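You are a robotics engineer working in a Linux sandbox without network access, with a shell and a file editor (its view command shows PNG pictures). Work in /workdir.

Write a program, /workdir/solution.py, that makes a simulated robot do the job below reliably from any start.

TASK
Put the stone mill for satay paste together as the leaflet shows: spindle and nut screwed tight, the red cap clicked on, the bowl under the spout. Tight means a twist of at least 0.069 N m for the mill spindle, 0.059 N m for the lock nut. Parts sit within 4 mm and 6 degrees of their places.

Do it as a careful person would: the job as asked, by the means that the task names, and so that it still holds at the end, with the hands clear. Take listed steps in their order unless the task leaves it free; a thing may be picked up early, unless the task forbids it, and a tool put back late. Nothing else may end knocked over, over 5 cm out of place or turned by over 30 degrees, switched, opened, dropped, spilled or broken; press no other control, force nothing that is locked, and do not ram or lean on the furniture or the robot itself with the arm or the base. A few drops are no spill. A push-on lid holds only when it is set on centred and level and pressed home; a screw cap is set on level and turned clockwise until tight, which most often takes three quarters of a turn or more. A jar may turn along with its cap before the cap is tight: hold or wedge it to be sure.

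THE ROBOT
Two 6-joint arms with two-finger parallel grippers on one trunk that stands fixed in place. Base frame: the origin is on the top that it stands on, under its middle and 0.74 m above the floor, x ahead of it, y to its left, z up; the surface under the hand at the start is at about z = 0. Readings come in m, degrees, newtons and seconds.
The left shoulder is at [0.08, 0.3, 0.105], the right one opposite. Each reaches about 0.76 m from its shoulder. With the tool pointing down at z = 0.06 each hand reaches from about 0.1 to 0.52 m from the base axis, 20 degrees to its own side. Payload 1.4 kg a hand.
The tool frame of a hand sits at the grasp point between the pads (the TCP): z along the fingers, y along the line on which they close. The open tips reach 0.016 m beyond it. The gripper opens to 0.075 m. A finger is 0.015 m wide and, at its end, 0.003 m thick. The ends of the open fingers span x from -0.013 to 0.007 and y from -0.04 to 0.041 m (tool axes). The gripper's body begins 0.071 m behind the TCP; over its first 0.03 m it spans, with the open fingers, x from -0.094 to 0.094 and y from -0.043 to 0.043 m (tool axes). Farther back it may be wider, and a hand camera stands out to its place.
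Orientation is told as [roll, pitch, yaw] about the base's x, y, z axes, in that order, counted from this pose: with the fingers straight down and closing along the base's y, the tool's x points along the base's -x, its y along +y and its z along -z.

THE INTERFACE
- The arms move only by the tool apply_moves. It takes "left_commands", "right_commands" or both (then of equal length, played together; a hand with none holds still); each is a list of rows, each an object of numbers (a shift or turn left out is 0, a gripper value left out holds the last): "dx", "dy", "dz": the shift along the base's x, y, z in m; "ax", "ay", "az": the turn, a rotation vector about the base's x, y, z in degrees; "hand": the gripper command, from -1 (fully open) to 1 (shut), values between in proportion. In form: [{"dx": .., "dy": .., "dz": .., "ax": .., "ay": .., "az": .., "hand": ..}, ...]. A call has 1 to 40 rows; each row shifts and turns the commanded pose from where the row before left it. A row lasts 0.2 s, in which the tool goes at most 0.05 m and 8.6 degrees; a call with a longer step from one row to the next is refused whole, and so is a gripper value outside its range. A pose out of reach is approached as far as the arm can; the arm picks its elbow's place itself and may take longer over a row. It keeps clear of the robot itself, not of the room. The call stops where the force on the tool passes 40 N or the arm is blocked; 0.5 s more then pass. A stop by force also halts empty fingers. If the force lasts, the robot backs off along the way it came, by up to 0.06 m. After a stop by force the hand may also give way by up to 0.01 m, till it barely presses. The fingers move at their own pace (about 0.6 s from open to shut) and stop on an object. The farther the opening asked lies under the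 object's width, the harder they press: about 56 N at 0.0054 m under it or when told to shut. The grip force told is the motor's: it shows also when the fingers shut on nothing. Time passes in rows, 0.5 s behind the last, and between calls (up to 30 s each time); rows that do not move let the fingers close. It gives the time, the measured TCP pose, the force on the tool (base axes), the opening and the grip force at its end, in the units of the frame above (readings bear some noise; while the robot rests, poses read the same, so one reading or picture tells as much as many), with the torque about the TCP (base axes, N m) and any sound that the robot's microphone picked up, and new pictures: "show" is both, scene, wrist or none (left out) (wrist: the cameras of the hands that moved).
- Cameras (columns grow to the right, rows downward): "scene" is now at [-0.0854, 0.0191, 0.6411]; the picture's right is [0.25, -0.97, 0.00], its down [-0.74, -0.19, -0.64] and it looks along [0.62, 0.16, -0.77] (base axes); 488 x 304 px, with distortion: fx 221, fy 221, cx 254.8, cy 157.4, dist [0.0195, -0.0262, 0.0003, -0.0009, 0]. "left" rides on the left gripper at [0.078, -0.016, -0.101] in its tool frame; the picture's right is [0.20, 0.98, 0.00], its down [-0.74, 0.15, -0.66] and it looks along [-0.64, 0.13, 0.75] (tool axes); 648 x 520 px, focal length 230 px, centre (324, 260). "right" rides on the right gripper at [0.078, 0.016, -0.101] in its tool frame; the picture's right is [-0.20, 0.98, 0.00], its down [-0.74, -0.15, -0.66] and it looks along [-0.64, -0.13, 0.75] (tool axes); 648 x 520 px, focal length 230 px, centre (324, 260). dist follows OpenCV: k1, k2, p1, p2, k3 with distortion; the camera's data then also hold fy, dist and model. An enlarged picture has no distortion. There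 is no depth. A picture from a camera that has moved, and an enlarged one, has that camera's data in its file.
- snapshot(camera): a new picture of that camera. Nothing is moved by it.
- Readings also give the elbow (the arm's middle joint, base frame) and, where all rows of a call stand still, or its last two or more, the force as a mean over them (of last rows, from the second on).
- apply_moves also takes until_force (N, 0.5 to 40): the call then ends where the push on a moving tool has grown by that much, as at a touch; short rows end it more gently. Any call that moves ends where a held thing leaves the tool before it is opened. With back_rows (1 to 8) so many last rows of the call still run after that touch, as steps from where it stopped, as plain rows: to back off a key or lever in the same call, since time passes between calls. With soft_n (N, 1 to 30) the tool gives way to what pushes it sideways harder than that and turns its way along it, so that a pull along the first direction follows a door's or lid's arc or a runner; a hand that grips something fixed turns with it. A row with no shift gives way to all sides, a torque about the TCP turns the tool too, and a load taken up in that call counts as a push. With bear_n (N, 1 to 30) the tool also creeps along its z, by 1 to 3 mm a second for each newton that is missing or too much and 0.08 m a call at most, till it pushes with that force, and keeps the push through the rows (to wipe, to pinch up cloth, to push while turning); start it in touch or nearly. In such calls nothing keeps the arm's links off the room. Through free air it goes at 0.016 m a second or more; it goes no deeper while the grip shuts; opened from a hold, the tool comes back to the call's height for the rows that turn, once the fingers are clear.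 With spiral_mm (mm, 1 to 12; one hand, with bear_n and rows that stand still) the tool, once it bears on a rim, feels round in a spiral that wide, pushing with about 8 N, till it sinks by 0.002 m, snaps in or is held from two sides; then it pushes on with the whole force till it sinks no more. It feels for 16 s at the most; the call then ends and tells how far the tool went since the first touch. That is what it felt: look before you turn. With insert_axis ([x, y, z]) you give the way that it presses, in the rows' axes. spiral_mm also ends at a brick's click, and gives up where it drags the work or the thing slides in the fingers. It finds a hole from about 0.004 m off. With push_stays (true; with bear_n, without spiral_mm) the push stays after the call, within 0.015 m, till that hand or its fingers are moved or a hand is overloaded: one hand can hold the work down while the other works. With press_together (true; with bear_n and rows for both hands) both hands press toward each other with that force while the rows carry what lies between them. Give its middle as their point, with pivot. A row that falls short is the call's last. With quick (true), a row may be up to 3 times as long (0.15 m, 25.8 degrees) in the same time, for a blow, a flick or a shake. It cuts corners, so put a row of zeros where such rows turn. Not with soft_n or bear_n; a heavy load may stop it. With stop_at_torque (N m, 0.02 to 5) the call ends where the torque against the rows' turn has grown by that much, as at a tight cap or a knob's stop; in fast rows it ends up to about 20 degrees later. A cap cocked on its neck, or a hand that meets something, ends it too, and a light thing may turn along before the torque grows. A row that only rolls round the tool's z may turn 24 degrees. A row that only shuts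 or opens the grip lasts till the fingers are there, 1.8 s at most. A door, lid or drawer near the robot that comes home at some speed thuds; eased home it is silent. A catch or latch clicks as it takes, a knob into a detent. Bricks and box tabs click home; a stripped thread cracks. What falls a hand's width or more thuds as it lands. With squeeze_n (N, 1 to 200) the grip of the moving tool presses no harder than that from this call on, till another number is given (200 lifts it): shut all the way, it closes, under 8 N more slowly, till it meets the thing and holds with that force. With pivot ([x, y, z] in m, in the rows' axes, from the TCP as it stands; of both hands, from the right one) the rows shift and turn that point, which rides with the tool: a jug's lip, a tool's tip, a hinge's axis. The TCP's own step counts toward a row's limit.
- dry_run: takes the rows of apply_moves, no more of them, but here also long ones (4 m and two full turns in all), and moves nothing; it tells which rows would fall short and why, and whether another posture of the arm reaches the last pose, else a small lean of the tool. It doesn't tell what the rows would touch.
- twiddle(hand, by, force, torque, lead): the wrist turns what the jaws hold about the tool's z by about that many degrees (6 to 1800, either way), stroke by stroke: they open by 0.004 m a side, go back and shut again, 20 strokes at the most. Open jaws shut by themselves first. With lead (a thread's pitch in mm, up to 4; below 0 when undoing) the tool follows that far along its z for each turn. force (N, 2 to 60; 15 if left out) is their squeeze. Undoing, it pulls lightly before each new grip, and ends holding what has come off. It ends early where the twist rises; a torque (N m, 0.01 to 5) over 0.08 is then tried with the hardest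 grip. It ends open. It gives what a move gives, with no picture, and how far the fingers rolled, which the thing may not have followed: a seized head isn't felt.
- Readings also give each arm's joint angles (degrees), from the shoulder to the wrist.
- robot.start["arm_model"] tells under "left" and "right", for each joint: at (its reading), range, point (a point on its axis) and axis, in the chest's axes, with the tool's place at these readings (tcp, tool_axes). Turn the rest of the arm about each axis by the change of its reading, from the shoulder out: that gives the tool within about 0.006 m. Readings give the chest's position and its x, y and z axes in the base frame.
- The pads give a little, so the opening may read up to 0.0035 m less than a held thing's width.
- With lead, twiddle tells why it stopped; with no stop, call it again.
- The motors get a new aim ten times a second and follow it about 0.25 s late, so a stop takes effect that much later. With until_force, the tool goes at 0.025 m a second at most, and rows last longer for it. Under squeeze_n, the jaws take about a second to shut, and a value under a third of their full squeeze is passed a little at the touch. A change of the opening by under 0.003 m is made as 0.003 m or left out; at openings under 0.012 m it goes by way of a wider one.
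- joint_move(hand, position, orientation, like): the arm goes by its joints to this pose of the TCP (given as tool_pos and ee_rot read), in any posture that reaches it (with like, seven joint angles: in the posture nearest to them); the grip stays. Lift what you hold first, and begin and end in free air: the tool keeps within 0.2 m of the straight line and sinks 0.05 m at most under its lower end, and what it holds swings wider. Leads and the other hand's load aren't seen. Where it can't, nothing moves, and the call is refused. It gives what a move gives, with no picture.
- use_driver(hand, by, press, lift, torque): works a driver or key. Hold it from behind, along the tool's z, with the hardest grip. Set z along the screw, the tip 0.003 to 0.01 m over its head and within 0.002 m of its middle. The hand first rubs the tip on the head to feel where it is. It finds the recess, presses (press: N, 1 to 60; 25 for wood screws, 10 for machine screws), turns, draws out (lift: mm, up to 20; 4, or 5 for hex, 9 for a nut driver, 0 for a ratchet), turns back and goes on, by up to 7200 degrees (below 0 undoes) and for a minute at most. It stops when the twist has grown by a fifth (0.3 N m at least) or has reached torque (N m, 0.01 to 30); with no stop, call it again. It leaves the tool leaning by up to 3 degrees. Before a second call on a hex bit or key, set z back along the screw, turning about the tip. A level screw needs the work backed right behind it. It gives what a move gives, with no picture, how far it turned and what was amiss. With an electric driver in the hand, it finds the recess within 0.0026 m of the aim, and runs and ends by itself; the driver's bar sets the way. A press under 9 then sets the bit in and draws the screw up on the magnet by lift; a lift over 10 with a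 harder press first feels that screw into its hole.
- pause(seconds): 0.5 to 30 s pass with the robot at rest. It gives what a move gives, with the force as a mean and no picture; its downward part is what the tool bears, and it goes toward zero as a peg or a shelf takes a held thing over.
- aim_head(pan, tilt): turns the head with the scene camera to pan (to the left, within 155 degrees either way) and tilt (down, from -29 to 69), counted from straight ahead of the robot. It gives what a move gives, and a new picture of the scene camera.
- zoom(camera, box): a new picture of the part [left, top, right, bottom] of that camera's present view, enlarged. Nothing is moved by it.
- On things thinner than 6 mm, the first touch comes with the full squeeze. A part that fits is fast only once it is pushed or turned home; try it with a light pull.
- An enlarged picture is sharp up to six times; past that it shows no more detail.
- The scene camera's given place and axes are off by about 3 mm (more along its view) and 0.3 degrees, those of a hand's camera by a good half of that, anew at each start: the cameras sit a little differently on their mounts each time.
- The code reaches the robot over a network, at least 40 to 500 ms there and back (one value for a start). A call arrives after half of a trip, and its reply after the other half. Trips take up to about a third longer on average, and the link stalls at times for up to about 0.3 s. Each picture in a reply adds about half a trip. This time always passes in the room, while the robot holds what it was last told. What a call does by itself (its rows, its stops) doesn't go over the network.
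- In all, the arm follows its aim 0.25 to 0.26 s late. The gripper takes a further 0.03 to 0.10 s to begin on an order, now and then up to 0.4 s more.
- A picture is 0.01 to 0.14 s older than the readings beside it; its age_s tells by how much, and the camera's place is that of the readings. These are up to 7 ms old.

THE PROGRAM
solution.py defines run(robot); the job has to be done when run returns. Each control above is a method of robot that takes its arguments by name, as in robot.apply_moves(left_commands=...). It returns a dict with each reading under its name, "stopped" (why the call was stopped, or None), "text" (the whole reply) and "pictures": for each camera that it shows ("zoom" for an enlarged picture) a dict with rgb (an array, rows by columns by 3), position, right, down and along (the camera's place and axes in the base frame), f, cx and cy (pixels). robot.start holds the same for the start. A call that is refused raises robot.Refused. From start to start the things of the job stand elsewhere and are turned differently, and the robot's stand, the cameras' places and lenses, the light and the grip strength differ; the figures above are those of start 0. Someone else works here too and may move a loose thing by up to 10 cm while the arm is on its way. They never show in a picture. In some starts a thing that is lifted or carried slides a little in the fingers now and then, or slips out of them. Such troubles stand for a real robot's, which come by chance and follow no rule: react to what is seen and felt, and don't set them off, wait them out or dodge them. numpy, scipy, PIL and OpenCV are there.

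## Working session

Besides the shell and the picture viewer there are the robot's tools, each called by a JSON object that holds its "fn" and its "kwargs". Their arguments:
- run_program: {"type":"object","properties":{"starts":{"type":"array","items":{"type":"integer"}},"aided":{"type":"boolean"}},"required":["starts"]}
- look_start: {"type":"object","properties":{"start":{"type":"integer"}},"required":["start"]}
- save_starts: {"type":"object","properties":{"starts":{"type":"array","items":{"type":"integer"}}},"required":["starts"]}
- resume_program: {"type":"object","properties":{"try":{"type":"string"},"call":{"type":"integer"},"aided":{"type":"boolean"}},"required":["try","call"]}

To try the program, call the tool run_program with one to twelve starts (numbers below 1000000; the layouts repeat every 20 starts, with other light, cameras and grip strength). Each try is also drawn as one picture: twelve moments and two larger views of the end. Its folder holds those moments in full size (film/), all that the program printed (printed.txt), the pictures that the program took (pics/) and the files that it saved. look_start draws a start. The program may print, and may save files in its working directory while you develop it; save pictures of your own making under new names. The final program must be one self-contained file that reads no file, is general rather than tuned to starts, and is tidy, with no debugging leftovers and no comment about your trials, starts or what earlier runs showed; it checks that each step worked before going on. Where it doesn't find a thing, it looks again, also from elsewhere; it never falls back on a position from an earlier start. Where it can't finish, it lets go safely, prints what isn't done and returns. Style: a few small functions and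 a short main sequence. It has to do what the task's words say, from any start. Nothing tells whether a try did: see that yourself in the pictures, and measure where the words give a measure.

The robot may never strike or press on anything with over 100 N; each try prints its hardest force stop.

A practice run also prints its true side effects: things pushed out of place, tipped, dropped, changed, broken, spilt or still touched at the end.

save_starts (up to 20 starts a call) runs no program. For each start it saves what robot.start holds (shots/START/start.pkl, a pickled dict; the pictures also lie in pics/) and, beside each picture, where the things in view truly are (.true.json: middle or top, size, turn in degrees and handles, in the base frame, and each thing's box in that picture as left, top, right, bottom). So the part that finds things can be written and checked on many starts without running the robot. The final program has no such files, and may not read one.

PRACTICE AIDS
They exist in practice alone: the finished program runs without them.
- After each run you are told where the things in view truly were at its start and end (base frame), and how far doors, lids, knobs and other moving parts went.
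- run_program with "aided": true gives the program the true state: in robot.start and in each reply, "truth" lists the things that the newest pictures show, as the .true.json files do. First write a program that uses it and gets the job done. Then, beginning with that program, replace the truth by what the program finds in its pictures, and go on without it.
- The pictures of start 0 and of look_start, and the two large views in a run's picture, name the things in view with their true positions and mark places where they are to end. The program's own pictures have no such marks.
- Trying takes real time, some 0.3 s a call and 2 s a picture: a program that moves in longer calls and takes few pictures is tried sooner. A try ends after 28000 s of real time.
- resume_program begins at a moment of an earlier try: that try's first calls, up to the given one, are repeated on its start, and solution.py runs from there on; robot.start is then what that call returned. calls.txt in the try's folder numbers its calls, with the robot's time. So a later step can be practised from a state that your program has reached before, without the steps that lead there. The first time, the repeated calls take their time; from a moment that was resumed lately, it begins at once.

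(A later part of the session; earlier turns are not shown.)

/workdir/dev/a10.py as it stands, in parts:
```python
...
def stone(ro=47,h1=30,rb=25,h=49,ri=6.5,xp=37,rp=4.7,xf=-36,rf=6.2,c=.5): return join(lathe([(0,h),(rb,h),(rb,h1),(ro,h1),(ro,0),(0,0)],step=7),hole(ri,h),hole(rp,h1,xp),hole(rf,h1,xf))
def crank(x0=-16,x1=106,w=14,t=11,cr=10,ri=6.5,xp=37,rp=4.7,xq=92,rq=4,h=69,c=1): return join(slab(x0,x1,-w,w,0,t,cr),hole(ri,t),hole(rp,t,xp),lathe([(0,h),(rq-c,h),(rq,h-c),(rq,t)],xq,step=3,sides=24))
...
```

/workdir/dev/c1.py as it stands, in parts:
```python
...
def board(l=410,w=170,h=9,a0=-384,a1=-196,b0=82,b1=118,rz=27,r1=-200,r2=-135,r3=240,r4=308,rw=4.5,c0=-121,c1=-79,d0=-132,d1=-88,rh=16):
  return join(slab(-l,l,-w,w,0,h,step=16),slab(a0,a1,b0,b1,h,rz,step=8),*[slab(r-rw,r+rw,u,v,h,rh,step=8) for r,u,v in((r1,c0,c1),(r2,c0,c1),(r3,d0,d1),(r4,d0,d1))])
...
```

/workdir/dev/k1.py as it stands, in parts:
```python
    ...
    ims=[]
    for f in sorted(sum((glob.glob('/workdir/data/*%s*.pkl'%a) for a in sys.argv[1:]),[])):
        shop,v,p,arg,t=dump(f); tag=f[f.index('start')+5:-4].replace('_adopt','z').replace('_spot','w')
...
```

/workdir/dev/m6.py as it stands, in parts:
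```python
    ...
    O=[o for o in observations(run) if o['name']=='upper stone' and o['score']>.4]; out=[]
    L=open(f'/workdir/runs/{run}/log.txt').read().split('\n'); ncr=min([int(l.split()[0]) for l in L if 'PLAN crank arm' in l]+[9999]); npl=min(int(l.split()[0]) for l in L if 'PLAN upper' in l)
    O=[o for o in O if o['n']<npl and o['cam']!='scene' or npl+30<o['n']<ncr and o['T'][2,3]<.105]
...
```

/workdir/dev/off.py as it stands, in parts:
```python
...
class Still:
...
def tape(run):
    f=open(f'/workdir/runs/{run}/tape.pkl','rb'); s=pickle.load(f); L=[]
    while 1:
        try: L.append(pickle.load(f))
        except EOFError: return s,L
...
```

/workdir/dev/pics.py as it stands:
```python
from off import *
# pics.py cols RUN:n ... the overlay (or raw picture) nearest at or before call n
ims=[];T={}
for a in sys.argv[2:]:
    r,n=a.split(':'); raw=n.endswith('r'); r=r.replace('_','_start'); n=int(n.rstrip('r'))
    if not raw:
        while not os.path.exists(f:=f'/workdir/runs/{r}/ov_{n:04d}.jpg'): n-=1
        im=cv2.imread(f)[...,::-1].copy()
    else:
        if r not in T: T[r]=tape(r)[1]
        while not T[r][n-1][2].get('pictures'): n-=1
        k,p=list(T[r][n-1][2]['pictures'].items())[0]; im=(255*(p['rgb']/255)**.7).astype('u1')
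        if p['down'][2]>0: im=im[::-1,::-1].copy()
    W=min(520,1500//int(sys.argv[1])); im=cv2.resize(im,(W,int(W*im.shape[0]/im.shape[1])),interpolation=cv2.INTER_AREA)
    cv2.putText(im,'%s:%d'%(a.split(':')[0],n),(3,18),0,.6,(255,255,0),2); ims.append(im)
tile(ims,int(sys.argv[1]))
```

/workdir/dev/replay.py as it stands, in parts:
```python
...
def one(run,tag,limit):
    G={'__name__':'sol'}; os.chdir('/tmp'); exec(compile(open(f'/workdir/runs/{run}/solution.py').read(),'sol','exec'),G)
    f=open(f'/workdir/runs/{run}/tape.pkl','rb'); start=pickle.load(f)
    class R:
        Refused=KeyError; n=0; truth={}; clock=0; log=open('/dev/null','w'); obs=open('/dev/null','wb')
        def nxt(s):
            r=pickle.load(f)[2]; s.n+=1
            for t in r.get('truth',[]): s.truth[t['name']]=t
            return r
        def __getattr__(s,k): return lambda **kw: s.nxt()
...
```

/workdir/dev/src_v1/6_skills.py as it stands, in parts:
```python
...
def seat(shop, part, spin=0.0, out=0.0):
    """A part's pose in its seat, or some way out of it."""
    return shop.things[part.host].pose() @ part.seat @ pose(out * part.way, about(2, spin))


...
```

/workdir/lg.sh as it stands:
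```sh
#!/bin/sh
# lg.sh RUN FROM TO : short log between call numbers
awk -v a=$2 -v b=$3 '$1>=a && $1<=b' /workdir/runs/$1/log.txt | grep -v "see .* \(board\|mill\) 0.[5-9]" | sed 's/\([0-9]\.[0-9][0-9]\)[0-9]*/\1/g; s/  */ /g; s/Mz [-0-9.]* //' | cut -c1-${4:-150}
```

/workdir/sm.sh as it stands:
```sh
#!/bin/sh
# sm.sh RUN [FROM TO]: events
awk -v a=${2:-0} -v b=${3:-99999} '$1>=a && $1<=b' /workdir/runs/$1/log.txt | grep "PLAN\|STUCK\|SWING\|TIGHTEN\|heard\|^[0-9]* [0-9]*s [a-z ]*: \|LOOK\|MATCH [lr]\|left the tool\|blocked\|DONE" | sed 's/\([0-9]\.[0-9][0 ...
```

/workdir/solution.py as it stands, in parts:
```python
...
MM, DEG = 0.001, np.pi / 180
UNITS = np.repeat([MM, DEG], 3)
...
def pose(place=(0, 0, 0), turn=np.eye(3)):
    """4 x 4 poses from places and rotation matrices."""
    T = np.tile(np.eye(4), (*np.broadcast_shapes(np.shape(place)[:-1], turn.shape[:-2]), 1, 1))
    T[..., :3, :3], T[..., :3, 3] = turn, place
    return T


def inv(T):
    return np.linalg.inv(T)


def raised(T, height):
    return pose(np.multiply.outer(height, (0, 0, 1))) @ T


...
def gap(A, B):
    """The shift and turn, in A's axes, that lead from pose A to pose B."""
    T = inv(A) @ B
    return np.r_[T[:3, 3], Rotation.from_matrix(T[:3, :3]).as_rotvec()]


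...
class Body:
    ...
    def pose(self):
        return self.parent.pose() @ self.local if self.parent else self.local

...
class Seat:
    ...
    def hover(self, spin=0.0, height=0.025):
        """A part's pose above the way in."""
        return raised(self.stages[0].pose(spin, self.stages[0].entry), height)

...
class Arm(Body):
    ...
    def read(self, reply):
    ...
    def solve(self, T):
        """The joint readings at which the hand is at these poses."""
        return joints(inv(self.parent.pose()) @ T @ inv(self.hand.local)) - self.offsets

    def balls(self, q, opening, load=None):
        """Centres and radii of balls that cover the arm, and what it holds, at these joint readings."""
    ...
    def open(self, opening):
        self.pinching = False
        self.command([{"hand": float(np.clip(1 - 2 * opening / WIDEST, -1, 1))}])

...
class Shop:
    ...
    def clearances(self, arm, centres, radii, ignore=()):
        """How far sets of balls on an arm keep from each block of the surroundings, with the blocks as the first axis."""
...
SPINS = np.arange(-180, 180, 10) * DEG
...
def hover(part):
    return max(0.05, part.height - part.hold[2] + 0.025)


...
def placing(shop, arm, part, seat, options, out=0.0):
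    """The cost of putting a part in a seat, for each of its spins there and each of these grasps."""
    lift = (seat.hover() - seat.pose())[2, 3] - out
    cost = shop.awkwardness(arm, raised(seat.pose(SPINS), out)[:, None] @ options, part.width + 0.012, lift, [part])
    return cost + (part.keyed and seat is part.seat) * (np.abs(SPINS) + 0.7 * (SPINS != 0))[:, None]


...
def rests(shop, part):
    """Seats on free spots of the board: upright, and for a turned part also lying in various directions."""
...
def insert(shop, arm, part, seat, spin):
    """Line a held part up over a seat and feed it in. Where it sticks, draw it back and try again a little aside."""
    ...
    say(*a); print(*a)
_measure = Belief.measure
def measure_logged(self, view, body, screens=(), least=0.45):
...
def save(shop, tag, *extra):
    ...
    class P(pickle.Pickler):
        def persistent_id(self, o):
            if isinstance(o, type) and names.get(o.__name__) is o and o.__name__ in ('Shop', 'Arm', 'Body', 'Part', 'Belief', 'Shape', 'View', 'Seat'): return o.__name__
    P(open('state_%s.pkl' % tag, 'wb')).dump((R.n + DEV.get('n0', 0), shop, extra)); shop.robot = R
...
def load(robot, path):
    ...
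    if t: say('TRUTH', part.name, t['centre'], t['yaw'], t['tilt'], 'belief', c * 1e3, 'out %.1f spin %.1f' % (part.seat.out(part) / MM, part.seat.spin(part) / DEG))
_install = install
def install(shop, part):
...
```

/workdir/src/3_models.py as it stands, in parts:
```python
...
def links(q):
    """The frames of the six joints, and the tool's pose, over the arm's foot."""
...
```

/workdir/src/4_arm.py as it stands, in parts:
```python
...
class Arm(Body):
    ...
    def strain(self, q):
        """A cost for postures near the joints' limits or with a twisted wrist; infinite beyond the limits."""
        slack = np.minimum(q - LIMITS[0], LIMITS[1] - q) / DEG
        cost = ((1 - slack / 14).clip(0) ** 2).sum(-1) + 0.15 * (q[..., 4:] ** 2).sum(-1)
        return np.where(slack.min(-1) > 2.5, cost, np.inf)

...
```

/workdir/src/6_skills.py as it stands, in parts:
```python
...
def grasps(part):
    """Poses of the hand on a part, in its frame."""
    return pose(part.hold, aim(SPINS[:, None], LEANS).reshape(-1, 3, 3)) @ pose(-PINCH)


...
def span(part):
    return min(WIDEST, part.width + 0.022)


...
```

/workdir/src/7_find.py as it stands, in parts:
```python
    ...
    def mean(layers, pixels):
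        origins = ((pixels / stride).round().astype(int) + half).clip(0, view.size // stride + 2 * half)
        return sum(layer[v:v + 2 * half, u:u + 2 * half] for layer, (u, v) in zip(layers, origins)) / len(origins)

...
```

```bash
cd /workdir && export OMP_NUM_THREADS=1 OPENBLAS_NUM_THREADS=1 && cat >> dev/off.py <<'EOF'
def at(run,n):
    """the shop just before call n+1 of a run, by replaying its tape with its own program"""
    import os,re
    run=run.replace('_','_start') if 'start' not in run else run; path=f'/workdir/data/state_at_{run}_{n}.pkl'
    if not os.path.exists(path):
        class Stop(BaseException): pass
        G={'__name__':'sol'}; cwd=os.getcwd(); os.chdir('/tmp'); exec(compile(open(f'/workdir/runs/{run}/solution.py').read(),'sol','exec'),G)
        k,n0=[(int(m[1]),int(m[2])) for m in re.finditer(r'SAVED p(\d+) call (\d+)',open(f'/workdir/runs/{run}/log.txt').read()) if int(m[2])<=n][-1]
        f=open(f'/workdir/runs/{run}/tape.pkl','rb'); start=pickle.load(f)
        class R:
            Refused=KeyError; n=0; truth={}; clock=0; log=open('/dev/null','w'); obs=open('/dev/null','wb')
            def nxt(s):
                if s.n>=n: raise Stop
                s.n+=1; return pickle.load(f)[2]
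            def __getattr__(s,k): return lambda **kw: s.nxt()
        r=R(); r.start=start; G['DEV']['robot']=r; G['Belief'].measure=G['_measure']; G['tell']=G['say']
        shop,=G['load'](r,f'/workdir/runs/{run}/state_p{k}.pkl'); G['DEV']['n0']=0
        while r.n<n0: r.nxt()
        try:
            for p in shop.parts[k:]: G['persist'](shop,G['_install'],p)
            for p in (shop.peg,*shop.parts[-2:]): G['persist'](shop,G['recheck'],p)
        except Stop: pass
        os.chdir('/workdir/data'); G['save'](shop,f'at_{run}_{n}'); os.chdir(cwd)
    return load(Still(None),path)[0]
EOF
cat > /tmp/q.py <<'EOF'
import sys; sys.path.insert(0,'/workdir/dev')
from off import *
shop=at('023_42',497); p=shop.peg; a=shop.arms[0]
print('crank',gap(shop.crank.seat.pose(),shop.crank.pose())/UNITS,'stone',gap(shop.stone.seat.pose(),shop.stone.pose())/UNITS); print(p.local, a.held and a.held.name)
c=placing(shop,a,p,p.seat,inv(p.local)[None],4*MM)[:,0]; print(c); s=SPINS[c.argmin()]
print(a.solve(p.seat.hover(s)@inv(p.local))/DEG, a.solve(raised(p.seat.pose(s),.07)@inv(p.local))/DEG)
for r in rests(shop,p)[:12]:
    H=raised(r.pose(SPINS),.004)@inv(p.local); k=np.argmin(np.abs(H[:,2,1])+H[:,2,2]); q=a.solve(H[k]); g=shop.clearances(a,*a.balls(q[None],p.width+.012),[p])[:,0]
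    print(r.place/MM,q/DEG,'gap %.1f'%(g.min()/MM),g.argmin(),H[k,2,:3])
EOF
python3 /tmp/q.py; ./sm.sh 023_start53 400 | cut -c1-2500
```

```text
crank [-0.61  0.16  2.96 -0.05  7.55  1.35] stone [-0.41  0.35 -0.1   0.11 -0.12  0.14]
[[-0.78 -0.14 -0.61  0.03]
 [-0.18  0.98  0.    0.  ]
 [ 0.6   0.11 -0.79  0.05]
 [ 0.    0.    0.    1.  ]] drive peg
[ inf  inf  inf  inf  inf  inf  inf  inf  inf  inf  inf  inf  inf  inf  inf  inf  inf  inf 0.29 0.28 0.3  0.34 0.4  0.45 0.59  inf  inf  inf  inf  inf  inf  inf  inf  inf  inf  inf]
[-49.91  45.32 180.39 -12.03  -8.22  13.85] [-47.12  63.58 147.43   8.49 -14.46  14.57]
[-154.   -10.    16.9] [  2.26  75.76  53.36  52.13 -53.85 -90.11] gap -15.7 16 [ 0.79  0.   -0.61]
[-160.16   13.     16.9 ] [  -5.41   98.59   22.54  100.12  -41.4  -143.25] gap -15.7 16 [ 0.79  0.   -0.61]
[-177.     29.84   16.9 ] [-40.39 108.12  11.76 116.1    7.2  169.94] gap -49.1 2 [ 0.79  0.   -0.61]
[-200.    36.    16.9] [-66.95  92.85  30.73  87.05  45.68 121.06] gap -16.4 18 [ 0.79  0.   -0.61]
[-223.     29.84   16.9 ] [-69.4   69.23  63.1   39.29  50.02  71.08] gap -22.5 19 [ 0.79  0.   -0.61]
[-239.84   13.     16.9 ] [-63.21  49.43  93.51   5.36  39.98  39.54] gap -30.1 11 [ 0.79  0.   -0.61]
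[-246.   -10.    16.9] [-53.89  33.87 120.78 -17.3   26.24  20.72] gap -42.1 28 [ 0.79  0.   -0.61]
[-239.84  -33.     16.9 ] [-43.27  21.58 143.93 -33.05  11.55   7.2 ] gap -40.3 26 [ 0.79  0.   -0.61]
[-223.    -49.84   16.9 ] [-32.19  16.93 152.87 -38.6   -3.39  -4.49] gap -30.5 11 [ 0.79  0.   -0.61]
[-200.   -56.    16.9] [-21.19  24.62 137.77 -29.3  -18.3  -16.46] gap -32.6 17 [ 0.79  0.   -0.61]
[-177.    -49.84   16.9 ] [-10.86  37.84 112.98 -11.75 -32.88 -31.03] gap -32.5 17 [ 0.79  0.   -0.61]
[-160.16  -33.     16.9 ] [ -2.21  54.29  84.9   13.35 -46.14 -52.57] gap -23.6 17 [ 0.79  0.   -0.61]
450 SWING crank arm left -49.97 0.0;479 LOOK drive peg left 10 10 0.84 25;480 MATCH left drive peg 0.85 28;484 PLAN drive peg left cost 1.2 lean 45 ;501 drive peg: the place is out of reach;532 STUCK drive peg 12.77;563 STUCK drive peg 13.55;600 STUCK drive peg 19.53;638 STUCK drive peg 13.84;669 STUCK drive peg 20.57;702 STUCK drive peg 12.77;733 STUCK drive peg 13.63;767 STUCK drive peg 16.93;770 drive peg: it does not go in;799 STUCK drive peg 12.71;830 STUCK drive peg 13.55;861 STUCK drive peg 12.39;892 STUCK drive peg 12.76;923 STUCK drive peg 13.36;954 STUCK drive peg 11.97;985 STUCK drive peg 13.64;1022 STUCK drive peg 17.17;1030 drive peg: it does not go in;1057 STUCK drive peg 13.26;1087 STUCK drive peg 13.68;1119 STUCK drive peg 12.96;1150 STUCK drive peg 13.76;1185 STUCK drive peg 12.93;1214 STUCK drive peg 14.32;1250 STUCK drive peg 12.64;1255 drive peg: the arm met something;1283 STUCK drive peg 13.67;1320 STUCK drive peg 17.77;1357 STUCK drive peg 18.28;1393 STUCK drive peg 11.90;1423 STUCK drive peg 13.35;1454 STUCK drive peg 13.21;1490 STUCK drive peg 11.47;1517 STUCK drive peg 13.82;1523 drive peg: it does not go in;
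```

```bash
cd /workdir && export OMP_NUM_THREADS=1 OPENBLAS_NUM_THREADS=1 && ./lg.sh 023_start53 496 600 135 | grep -v " mv \| down\|mill 0\|board" | head -75; python3 dev/pics.py 4 023_53:477 023_53:519 023_53:520 023_53:531 023_53:532 023_53:562 023_53:599 023_53:600
```

```text
497 1017s see left f700 drive peg 0.94 [-1.06 -0.42 0.34 0. -0.03 -0.68] 
501 1026s drive peg: the place is out of reach
507 1037s see left f700 drive peg 0.88 [-0.1 -0.12 -0.14 -0.17 0.03 -0. ] 
507 1037s see scene f1183 drive peg 0.86 [ 0.18 0.03 -0.03 -0.02 -0.01 -0.01] 
516 1049s see left f700 drive peg 0.89 [-0.01 -0.03 0.04 -0.08 -0.03 -0. ] 
516 1049s see scene f1183 drive peg 0.89 [ 0.03 0.04 -0.05 -0.02 -0.01 -0. ] 
521 1054s see left f700 drive peg 0.89 [-0.05 0.03 0.01 0.01 0.01 0. ] 
521 1054s see scene f1183 drive peg 0.87 [ 0.17 -0.02 0.01 0.02 0.03 -0. ] 
523 1058s TRUTH drive peg [0.28, 0.04, 0.02] -93.0 91 belief [280.96 47.18 29.27] out -90.5 spin -0.2
524 1060s feed 12.54 1.74 [ 1.29 0.47 0.14 0.55 -0.1 -0.49]
525 1061s feed 12.45 4.15 [ 1.58 0.57 0.14 0.55 -0.1 -0.49]
526 1062s feed 11.82 6.25 [ 2.01 0.73 0.05 0.46 -0.36 -0.31]
527 1063s feed 11.17 8.59 [ 1.76 0.64 -0.07 0.23 -0.4 0.05]
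528 1065s feed 10.98 11.39 [ 1.5 0.55 -0.08 0.2 -0.31 0.05]
529 1066s feed 10.26 13.67 [ 1.1 0.4 -0.19 0.16 -0.3 -0.1 ]
532 1066s see left f700 drive peg 0.89 [-0.05 0.08 0.04 -0.03 -0.02 -0. ] 
532 1066s see scene f1183 drive peg 0.85 [ 0.18 0.05 -0.04 -0.01 0.01 -0.01] 
532 1066s TRUTH drive peg [0.28, 0.04, 0.02] -92.0 90 belief [280.82 45.88 28.93] out -91.0 spin -0.7
532 1066s STUCK drive peg 12.77
537 1071s see left f700 drive peg 0.90 [-0.03 0.02 0.03 -0.02 -0. -0. ] 
537 1071s see scene f1183 drive peg 0.90 [ 0.05 -0.02 0.02 -0.01 -0.01 0. ] 
547 1085s see left f700 drive peg 0.91 [-0.04 0.07 0.03 0.06 0.03 0. ] 
547 1085s see scene f1183 drive peg 0.89 [-0.02 0. 0.01 0.01 -0.01 0. ] 
552 1090s see left f700 drive peg 0.88 [ 0.01 -0.04 -0.01 -0.03 -0.01 0. ] 
552 1090s see scene f1183 drive peg 0.88 [-0.16 0.02 0.01 -0.03 -0.04 0.01] 
554 1095s TRUTH drive peg [0.28, 0.04, 0.03] -94.0 91 belief [282.06 47.59 30.25] out -89.3 spin -0.1
555 1096s feed 14.20 1.83 [ 0.81 0.3 -0.71 0.94 0. -0.67]
556 1097s feed 14.41 4.11 [ 0.4 0.15 -0.62 0.97 -0.01 -0.06]
557 1098s feed 13.31 5.36 [ 0.43 0.16 -0.35 0.67 -0.02 0.01]
558 1100s feed 11.02 6.13 [-0.33 -0.12 -0.92 -0.09 0.1 -0.3 ]
559 1101s feed 11.17 9.32 [-0.45 -0.16 -0.92 -0.05 0.12 -0.07]
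560 1103s feed 11.61 12.45 [-0.43 -0.16 -0.61 0.23 0.22 -0.13]
563 1103s see left f700 drive peg 0.88 [ 0.08 -0.1 -0.04 0. -0.02 -0. ] 
563 1103s see scene f1183 drive peg 0.88 [ 0. 0.05 -0.04 0.01 -0.01 -0. ] 
563 1103s TRUTH drive peg [0.28, 0.04, 0.02] -92.0 91 belief [281.84 47.88 29.58] out -90.2 spin -0.1
563 1103s STUCK drive peg 13.55
572 1114s see left f700 drive peg 0.88 [0.02 0.03 0.01 0.04 0. 0. ] 
572 1114s see scene f1183 drive peg 0.87 [ 0.11 0.07 -0.08 -0.02 -0.02 -0.01] 
582 1128s see left f700 drive peg 0.89 [-0. -0.03 0.04 -0.04 -0.02 -0. ] 
582 1128s see scene f1183 drive peg 0.89 [ 0.01 -0.01 0.01 -0.01 -0.01 0. ] 
587 1133s see left f700 drive peg 0.88 [-0.04 0.05 0. 0.05 0.03 -0. ] 
587 1133s see scene f1183 drive peg 0.89 [-0.21 -0.01 0.02 -0.03 -0.03 0.01] 
589 1138s TRUTH drive peg [0.28, 0.04, 0.03] -95.0 92 belief [281.79 48.14 30.8 ] out -88.6 spin 0.4
590 1139s feed 13.39 0.41 [ 0.91 0.33 -1.02 0.95 -0.27 -0.64]
591 1140s feed 12.88 2.20 [ 0.81 0.29 -1.03 0.85 -0.3 -0.62]
592 1141s feed 12.25 4.11 [-0.83 -0.3 -1.3 0.4 0.17 -0.44]
593 1142s feed 11.99 6.35 [-0.76 -0.28 -1.01 0.41 0.21 -0.36]
594 1144s feed 10.72 7.66 [-0.67 -0.24 -0.52 0.43 0. -0.59]
595 1145s feed 9.50 9.14 [-1.18 -0.43 -0.56 0.24 0.12 -0.79]
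596 1146s feed 9.57 11.85 [-1.02 -0.37 -0.25 0.35 0.04 -0.41]
600 1148s see left f700 drive peg 0.90 [ 0.05 -0.05 -0.03 0.04 0.01 -0. ] 
600 1148s see scene f1183 drive peg 0.30 [ 0. -0. 0. -0. -0. -0.] MISS
600 1148s TRUTH drive peg [0.28, 0.04, 0.03] -94.0 91 belief [282.6 52.69 34.83] out -84.2 spin 0.1
600 1148s STUCK drive peg 19.53
```

View /tmp/a.png

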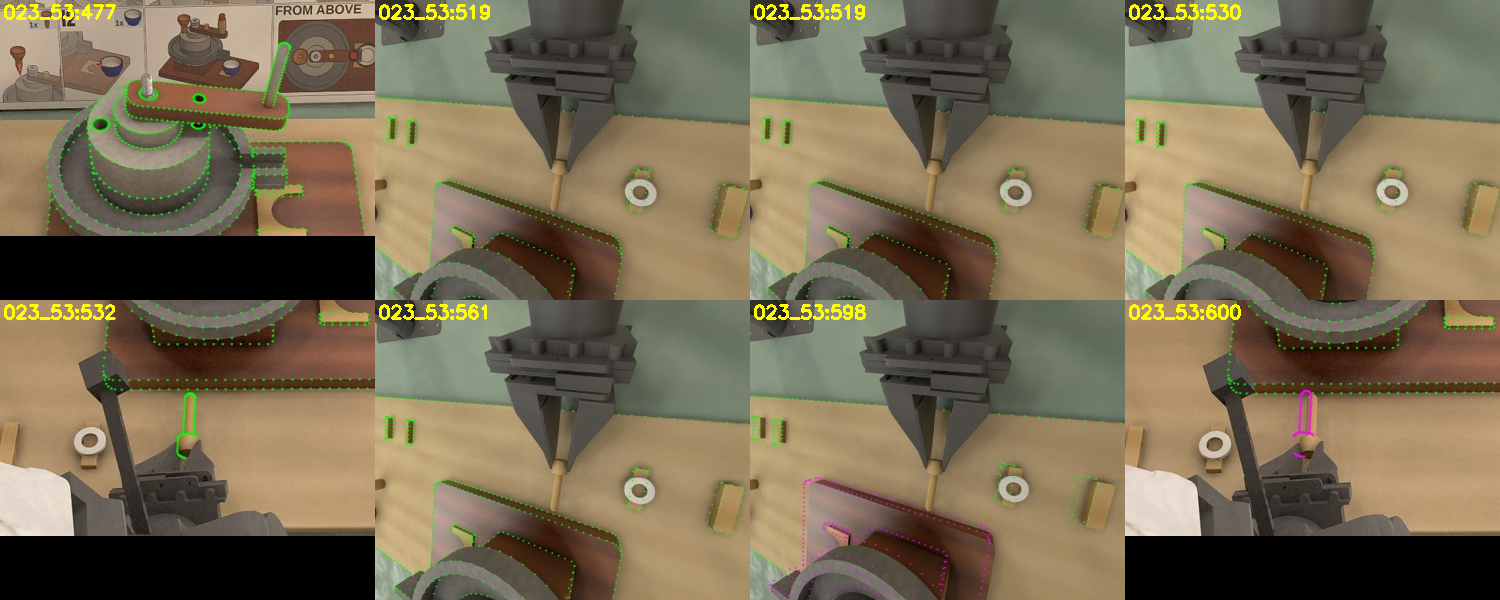

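```bash
cd /workdir && export OMP_NUM_THREADS=1 OPENBLAS_NUM_THREADS=1 && ./sm.sh 023_start55 490 | cut -c1-2600; grep "FOUND white" runs/023_start55/log.txt | cut -c1-110;  ./sm.sh 023_start57 1020 | cut -c1-1500; grep "FOUND crank grip" runs/023_start57/log.txt| cut -c1-110
```

```text
516 LOOK white washer right 7 9 0.45 1;517 MATCH right white washer 0.68 9;519 white washer: there is no way to hold it;537 LOOK white washer right 8 9 0.93 6;538 MATCH right white washer 0.63 8;541 LOOK white washer right 101 327 0.00 -inf;543 stopped in row 32 (left hand): the arm was blocked;543 white washer: the arm was stopped on its way;544 stopped in row 5 (left hand): the arm was blocked;563 LOOK white washer right 8 9 0.47 2;564 MATCH right white washer 0.44 2;567 LOOK white washer right 9 9 0.45 1;568 MATCH right white washer 0.29 -1;571 LOOK white washer left 104 323 0.29 -2;574 LOOK white washer right 86 219 -0.15 -15;577 LOOK white washer left 36 133 -0.02 -3;580 LOOK white washer right 30 97 0.54 3;581 MATCH right white washer 0.48 3;584 LOOK white washer left 16 67 0.14 -5;587 LOOK white washer left 222 1765 0.30 -2;590 LOOK white washer right 225 1543 -0.09 -3;593 LOOK white washer left 175 1318 0.94 9;594 MATCH left white washer 0.91 11;598 PLAN white washer left cost 1.9 lean 30 ;602 white washer: it does not lie as it did;622 LOOK white washer right 8 9 0.08 -2;625 LOOK white washer right 97 326 0.00 -inf;628 LOOK white washer left 81 229 0.31 -1;631 LOOK white washer right 57 148 0.50 5;632 MATCH right white washer 0.50 5;635 LOOK white washer left 25 91 0.19 -1;638 LOOK white washer left 20 66 0.39 1;639 MATCH left white washer 0.16 -5;642 LOOK white washer right 206 1765 0.00 -inf;645 LOOK white washer left 204 1559 0.50 6;646 MATCH left white washer 0.49 5;649 LOOK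 white washer right 145 1355 0.35 -0;652 LOOK white washer left 115 1210 0.83 7;653 MATCH left white washer 0.87 10;657 PLAN white washer right cost 1.4 lean 38 ;661 white washer: it does not lie as it did;681 LOOK white washer right 8 9 0.29 -1;684 LOOK white washer right 81 327 0.00 -inf;687 LOOK white washer left 103 246 0.32 -1;690 LOOK white washer right 46 143 0.52 5;691 MATCH right white washer 0.42 3;694 LOOK white washer left 23 97 0.00 -inf;697 LOOK white washer right 22 74 0.24 -1;700 LOOK white washer left 205 1765 -0.01 -4;703 LOOK white washer right 185 1560 0.73 3;704 MATCH right white washer 0.43 1;707 LOOK white washer left 161 1375 0.77 4;708 MATCH left white washer 0.73 8;712 PLAN white washer left cost 1.9 lean 30 ;716 white washer: it does not lie as it did;
19 14s FOUND white washer 0.95 20 [225.3   72.02  11.73] tilt 1 None
517 873s FOUND white washer 0.68 9 [221.5   66.65  21.78] tilt 96 None
535 881s FOUND white washer 0.95 20 [224.02  72.89  12.58] tilt 1 None
561 987s FOUND white washer 0.95 20 [224.    72.99  12.63] tilt 1 None
565 1035s FOUND white washer 0.55 7 [ 137.28 -499.22    6.89] tilt 72 None
594 1196s FOUND white washer 0.91 11 [220.89  71.86  18.81] tilt 13 None
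620 1223s FOUND white washer 0.96 20 [223.78  72.73  12.99] tilt 1 None
653 1427s FOUND white washer 0.87 10 [220.72  73.21  20.65] tilt 1 None
679 1455s FOUND white washer 0.96 21 [223.95  72.83  12.72] tilt 2 None
708 1638s FOUND white washer 0.73 8 [220.69  71.54  17.12] tilt 2 None
1088 LOOK crank grip right 6 6 0.84 27;1089 MATCH right crank grip 0.82 23;1091 crank grip: there is no way to hold it;1109 LOOK crank grip right 6 6 0.87 24;1110 MATCH right crank grip 0.85 27;1112 crank grip: there is no way to hold it;1130 LOOK crank grip right 6 6 0.82 24;1131 MATCH right crank grip 0.81 27;1133 crank grip: there is no way to hold it;1151 LOOK crank grip right 6 6 0.80 22;1152 MATCH right crank grip 0.81 25;1154 crank grip: there is no way to hold it;1172 LOOK crank grip right 6 6 0.84 22;1173 MATCH right crank grip 0.82 25;1175 crank grip: there is no way to hold it;
19 13s FOUND crank grip 0.84 15 [566.55 -21.08  20.84] tilt 48 None
1089 1481s FOUND crank grip 0.82 23 [561.47 -20.83  26.11] tilt 48 None
1107 1488s FOUND crank grip 0.89 9 [559.85 -19.93  26.8 ] tilt 47 None
1110 1518s FOUND crank grip 0.85 27 [561.86 -20.39  25.81] tilt 47 None
1128 1526s FOUND crank grip 0.88 9 [559.98 -19.62  26.92] tilt 47 None
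1131 1557s FOUND crank grip 0.81 27 [561.27 -20.08  25.71] tilt 48 None
1149 1564s FOUND crank grip 0.86 9 [560.35 -19.66  26.38] tilt 48 None
1152 1594s FOUND crank grip 0.81 25 [561.91 -20.06  25.98] tilt 47 None
1170 1602s FOUND crank grip 0.88 10 [559.8  -19.46  27.07] tilt 47 None
1173 1633s FOUND crank grip 0.82 25 [562.48 -21.77  25.54] tilt 47 None
```

```bash
cd /workdir && export OMP_NUM_THREADS=1 OPENBLAS_NUM_THREADS=1 && ./lg.sh 023_start55 514 546 170 | head -40;  python3 dev/pics.py 4 023_55:516 023_55:517 023_55:538 023_55:541 023_55:561 023_55:593 023_55:594 023_55:602 023_57:19 023_57:1088 023_57:1089 023_57:1152
```

```text
514 866s see scene f1098 upper stone 0.79 [-0.07 -0.09 0.01 0. 0. -0.08] 
514 866s see scene f1098 crank arm 0.77 [-0.13 -0.02 -0.06 -0.39 -0.13 0.07] 
514 866s see scene f1098 drive peg 0.87 [-0.04 0.23 0.35 -0.19 -0.3 0.21] 
514 866s TRUTH upper stone [0.36, -0.02, 0.12] -89.0 0 belief [362.54 -21.96 123.63] out -0.3 spin 1.1
514 866s TRUTH crank arm [0.36, -0.07, 0.18] -85.0 6 belief [367.32 -69.94 180.32] out 2.2 spin 5.0
514 866s TRUTH drive peg [0.36, -0.06, 0.14] 12.0 6 belief [366.05 -59.78 146.38] out -0.3 spin 49.7
514 866s SAVED p5 call 514
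515 873s mv r 25 [-154.87 371.26 -266.37] p [251.4 36. 131.4] F [1.8, 1.8, 0.9] o 20.7 0.0 
516 873s LOOK white washer right 7 9 0.45 1
517 873s MATCH right white washer 0.68 9
517 873s see right f700 white washer 0.95 [-0.18 -1.33 1.46 1.44 -3.56 1.51] 
517 873s FOUND white washer 0.68 9 [221.5 66.65 21.78] tilt 96 None
518 881s mv r 23 [ 152.47 -371.24 263.03] p [ 403.1 -334.9 389.8] F [-0.2, -0.5, -0.2] o 20.7 0.1 
519 881s see scene f1099 white washer 0.71 [-1.29 -8.19 10.83 0.78 -6.68 -0.91] 
519 881s TRUTH white washer [0.22, 0.07, 0.01] -90.0 0 belief [221.23 77.15 12.54] out -147.7 spin -91.2
519 881s white washer: there is no way to hold it
521 881s see scene f846 upper stone 0.78 [-0.01 -0.07 0. 0. 0. 0.15] 
521 881s see scene f846 crank arm 0.80 [-0. -0.11 0.13 -0.31 0.32 0.35] 
535 881s MATCH scene white washer 0.95 20
535 881s see scene f866 white washer 0.99 [ 1.04 0.2 -1.64 -0.57 0.85 0.04] 
535 881s FOUND white washer 0.95 20 [224.02 72.89 12.58] tilt 1 None
535 881s MATCH scene feed hopper 0.83 44
535 881s see scene f866 feed hopper 0.90 [-0.1 -0.2 0.29 0.01 -0.01 -0.65] 
535 881s FOUND feed hopper 0.83 44 [336.63 193.48 38.12] tilt 1 None
535 881s MATCH scene crank grip 0.83 10
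535 881s see scene f866 crank grip 0.90 [ 1.88 -1.64 -0.27 -2.29 -2.17 -0.2 ] 
535 881s FOUND crank grip 0.83 10 [ 506.94 -108.96 20.75] tilt 35 None
535 881s MATCH scene red cap 0.80 18
535 881s see scene f866 red cap 0.88 [ 0.51 -0.48 -2.24 -0.58 0.74 0.28] 
535 881s FOUND red cap 0.80 18 [ 86.2 -111. 2.84] tilt 1 None
535 881s MATCH scene bowl 0.73 63
535 881s see scene f866 bowl 0.76 [ 0.57 0.88 1.25 -0.18 -0.05 -0.4 ] 
535 881s FOUND bowl 0.73 63 [ 305.7 -314.97 27.83] tilt 2 None
535 881s MATCH scene lock nut 0.58 5
535 881s see scene f866 lock nut 0.67 [ 0.37 -0.16 -0.62 -0.31 -0.45 0.51] 
535 881s FOUND lock nut 0.58 5 [213.63 71.01 21.32] tilt 2 None
536 923s mv r 20 [-191.2 349.02 -250.14] p [213.3 13. 142.9] F [0.8, -0.8, 1.1] o 20.7 0.1 
537 923s LOOK white washer right 8 9 0.93 6
538 923s MATCH right white washer 0.63 8
539 930s mv r 20 [ 190.89 -348.97 250.58] p [ 404.1 -334.3 388.3] F [-0.2, 1.7, -2.1] o 20.7 0.1 
```

View /tmp/a.png

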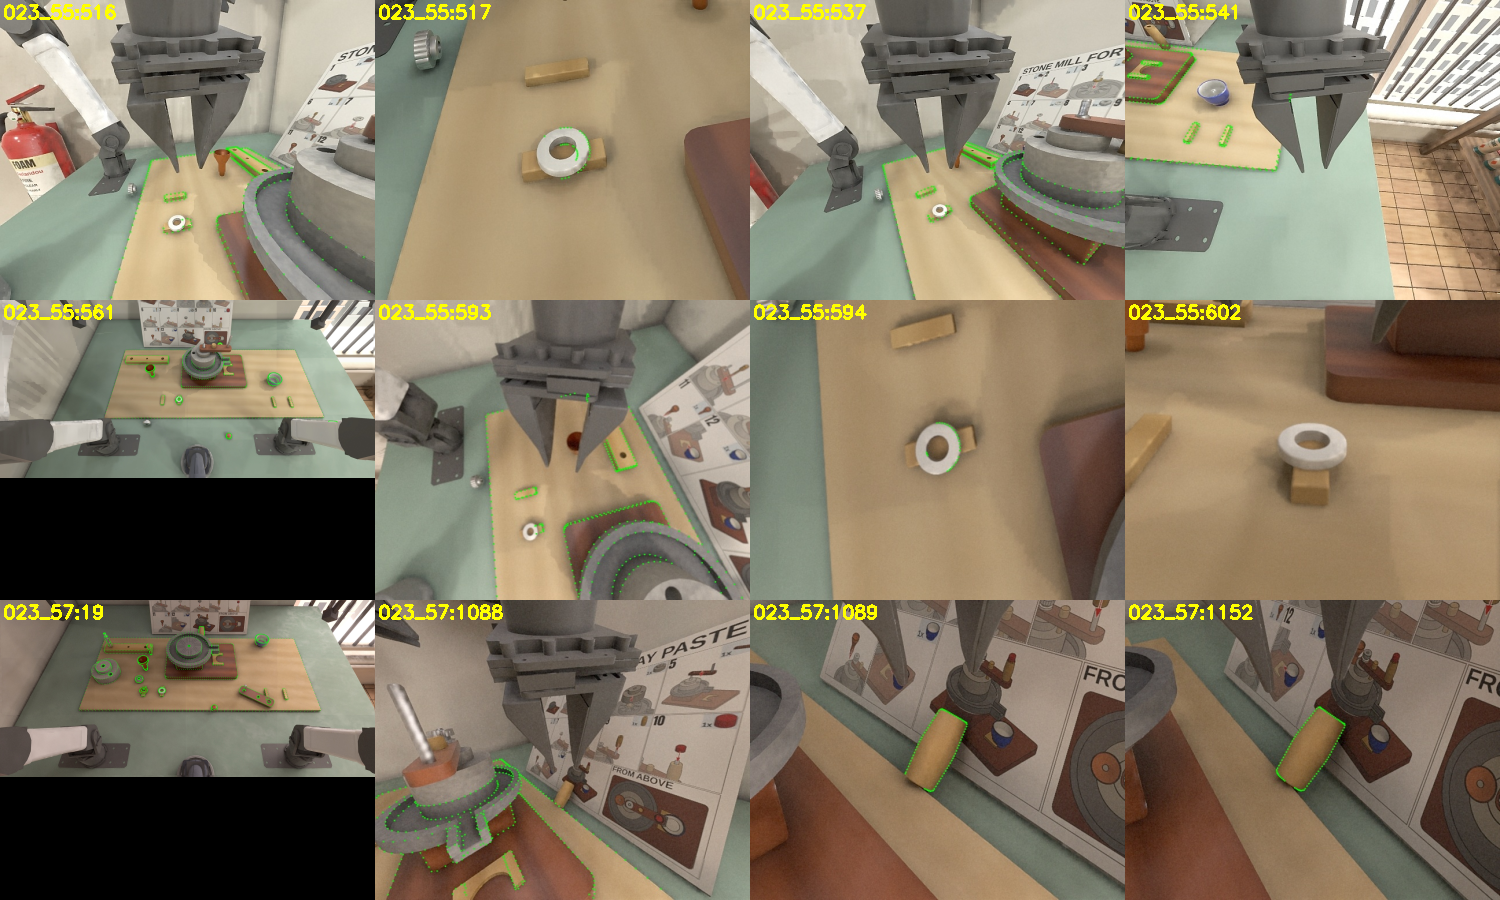

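```bash
cd /workdir && export OMP_NUM_THREADS=1 OPENBLAS_NUM_THREADS=1 && ./lg.sh 023_start55 542 547 330 | grep " mv "; cat > /tmp/q.py <<'EOF'
import sys; sys.path.insert(0,'/workdir/dev')
from off import *
shop=at('023_55',544); a=shop.arms[0]; c,r=a.balls(a.q[None],a.opening); g=shop.clearances(a,c,r)[:,0]; print(a.q/DEG,a.hand.pose()[:3,3],a.camera.pose()[:3,3],np.sort(g)[:4]/MM,np.argsort(g)[:4])
print([f[:3,3]/MM for f in (a.parent.pose()@f for f in links(a.q))])
shop=at('023_57',1091); p=shop.grip; print(p.pose(),shop.board.pose()[:3,3])
o=grasps(p); H=p.pose()@o
for a in shop.arms:
    q=a.solve(raised(H,np.c_[[0,hover(p)]])); ok=np.isfinite(a.strain(q).mean(0))&(np.abs(H[:,2,1])<.2)
    g=shop.clearances(a,*a.balls(q[:,ok],span(p))).min(1); k=np.argsort(-g.min(0))[:8]
    for i in k: print(a.name,q[0,ok][i]/DEG,'tool',H[ok][i][:3,2],H[ok][i][:3,1],np.sort(g[:,i])[:3]/MM,np.argsort(g[:,i])[:3])
EOF
python3 /tmp/q.py
```

```text
542 970s mv r 20 [268.27 198.82 259.57] p [ 403.4 -334.8 390.1] F [0.0, -0.1, -1.7] o 20.7 0.1 
543 978s mv l 32 [-308.5 137.93 -282.08] p [ 92.9 462.6 126.8] F [-0.4, -0.2, -0.4] o 28.5 0.0 the left forearm leant on something, up to 16 N | stops so far: 1 | stopped in row 32 (left hand): the arm was blocked; the commanded pose is now the measured one
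544 979s mv l 13 [ 0.48 -0.39 49.99] p [ 92.2 458.6 148.9] F [0.5, 0.2, 0.2] o 28.5 0.0 the left forearm leant on something, up to 16 N | stops so far: 2 | stopped in row 5 (left hand): the arm was blocked; the commanded pose is now the measured one
545 987s mv l 33 [ 309.17 -131.22 261.41] p [402. 327.4 408.6] F [-1.4, 1.0, -2.1] o 28.5 0.0 stops so far: 2
[ 96.24 115.93  74.43  -8.61  -1.95 -82.32] [0.1  0.45 0.15] [0.17 0.47 0.26] [18.88 40.   40.   40.  ] [ 7  6 13 12]
[array([ 63.99, 302.82,  -0.18]), array([ 60.9 , 322.42, 104.75]), array([ 71.43, 207.02, 341.95]), array([ 43.97, 453.6 , 387.75]), array([ 44.36, 456.05, 313.79]), array([ 44.36, 456.05, 313.79]), array([ 94.83, 461.03, 149.41])]
[[ 0.07 -0.67  0.74  0.54]
 [ 0.99  0.12  0.02 -0.02]
 [-0.11  0.73  0.67  0.01]
 [ 0.    0.    0.    1.  ]] [ 0.37 -0.01 -0.  ]
left [-35.05  40.7  132.25  46.74  14.74 -24.44] tool [ 0.67 -0.12 -0.73] [ 0.07  0.99 -0.11] [-17.6  -15.13 -13.71] [10 27 28]
left [-39.22  39.54 131.76  48.79  29.79 -26.58] tool [ 0.76  0.05 -0.65] [-0.05  1.    0.02] [-20.45 -10.51  -6.16] [ 9 13 12]
left [-36.42  45.79 118.96  61.62  19.14 -23.25] tool [ 0.76 -0.12 -0.64] [ 0.07  0.99 -0.11] [-21.93 -20.99 -15.85] [27  9 10]
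left [-40.64  43.66 119.34  64.32  34.37 -23.41] tool [ 0.84  0.06 -0.54] [-0.05  1.    0.02] [-23.81 -22.81 -21.71] [ 9 28 11]
left [-42.97  35.63 134.99  49.02  44.45 -27.17] tool [ 0.82  0.22 -0.53] [-0.17  0.97  0.15] [-25.37 -20.04 -19.85] [11 29 28]
left [-37.79  48.71 108.59  76.02  23.48 -21.35] tool [ 0.84 -0.11 -0.53] [ 0.07  0.99 -0.11] [-25.93 -22.4  -21.41] [28 34 30]
left [-39.12  49.76 100.34  90.57  27.61 -18.63] tool [ 0.9  -0.1  -0.42] [ 0.07  0.99 -0.11] [-33.58 -33.45 -31.51] [26 28 27]
left [-44.27  39.37 122.1   67.1   48.86 -21.11] tool [ 0.88  0.22 -0.41] [-0.17  0.97  0.15] [-35.27 -29.8  -29.13] [28 29  9]
right [ 28.78  49.3  115.94  57.53  -4.98  16.65] tool [ 0.65  0.22 -0.73] [-0.17  0.97  0.15] [-11.12  -9.42  -8.62] [28 29 10]
right [ 30.99  55.6   95.23  85.99 -11.9   15.5 ] tool [ 0.82  0.22 -0.53] [-0.17  0.97  0.15] [-20.21 -19.85 -19.79] [11 28  9]
right [ 30.75  38.06 140.67  32.77 -12.46  20.98] tool [ 0.57  0.05 -0.82] [-0.05  1.    0.02] [-25.62 -23.69 -21.32] [ 9 27  8]
right [ 27.77  43.11 130.26  42.44  -1.68  16.52] tool [ 0.55  0.22 -0.81] [-0.17  0.97  0.15] [-25.78  -6.    -4.76] [ 9 10 28]
right [ 29.86  53.36 104.57  71.83  -8.41  16.33] tool [ 0.74  0.23 -0.63] [-0.17  0.97  0.15] [-27.89 -20.41 -10.94] [29  9 10]
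right [ 37.52  48.24 110.75  68.22 -35.15  18.17] tool [ 0.84 -0.11 -0.53] [ 0.07  0.99 -0.11] [-28.91 -25.93 -24.85] [10 28 27]
right [ 31.99  45.36 124.3   48.64 -16.31  20.04] tool [ 0.67  0.05 -0.74] [-0.05  1.    0.02] [-30.14 -27.6  -13.65] [10 27 28]
right [ 33.24  50.06 111.88  63.33 -20.13  18.5 ] tool [ 0.76  0.05 -0.65] [-0.05  1.    0.02] [-34.66 -30.43 -27.67] [29 10  8]
```

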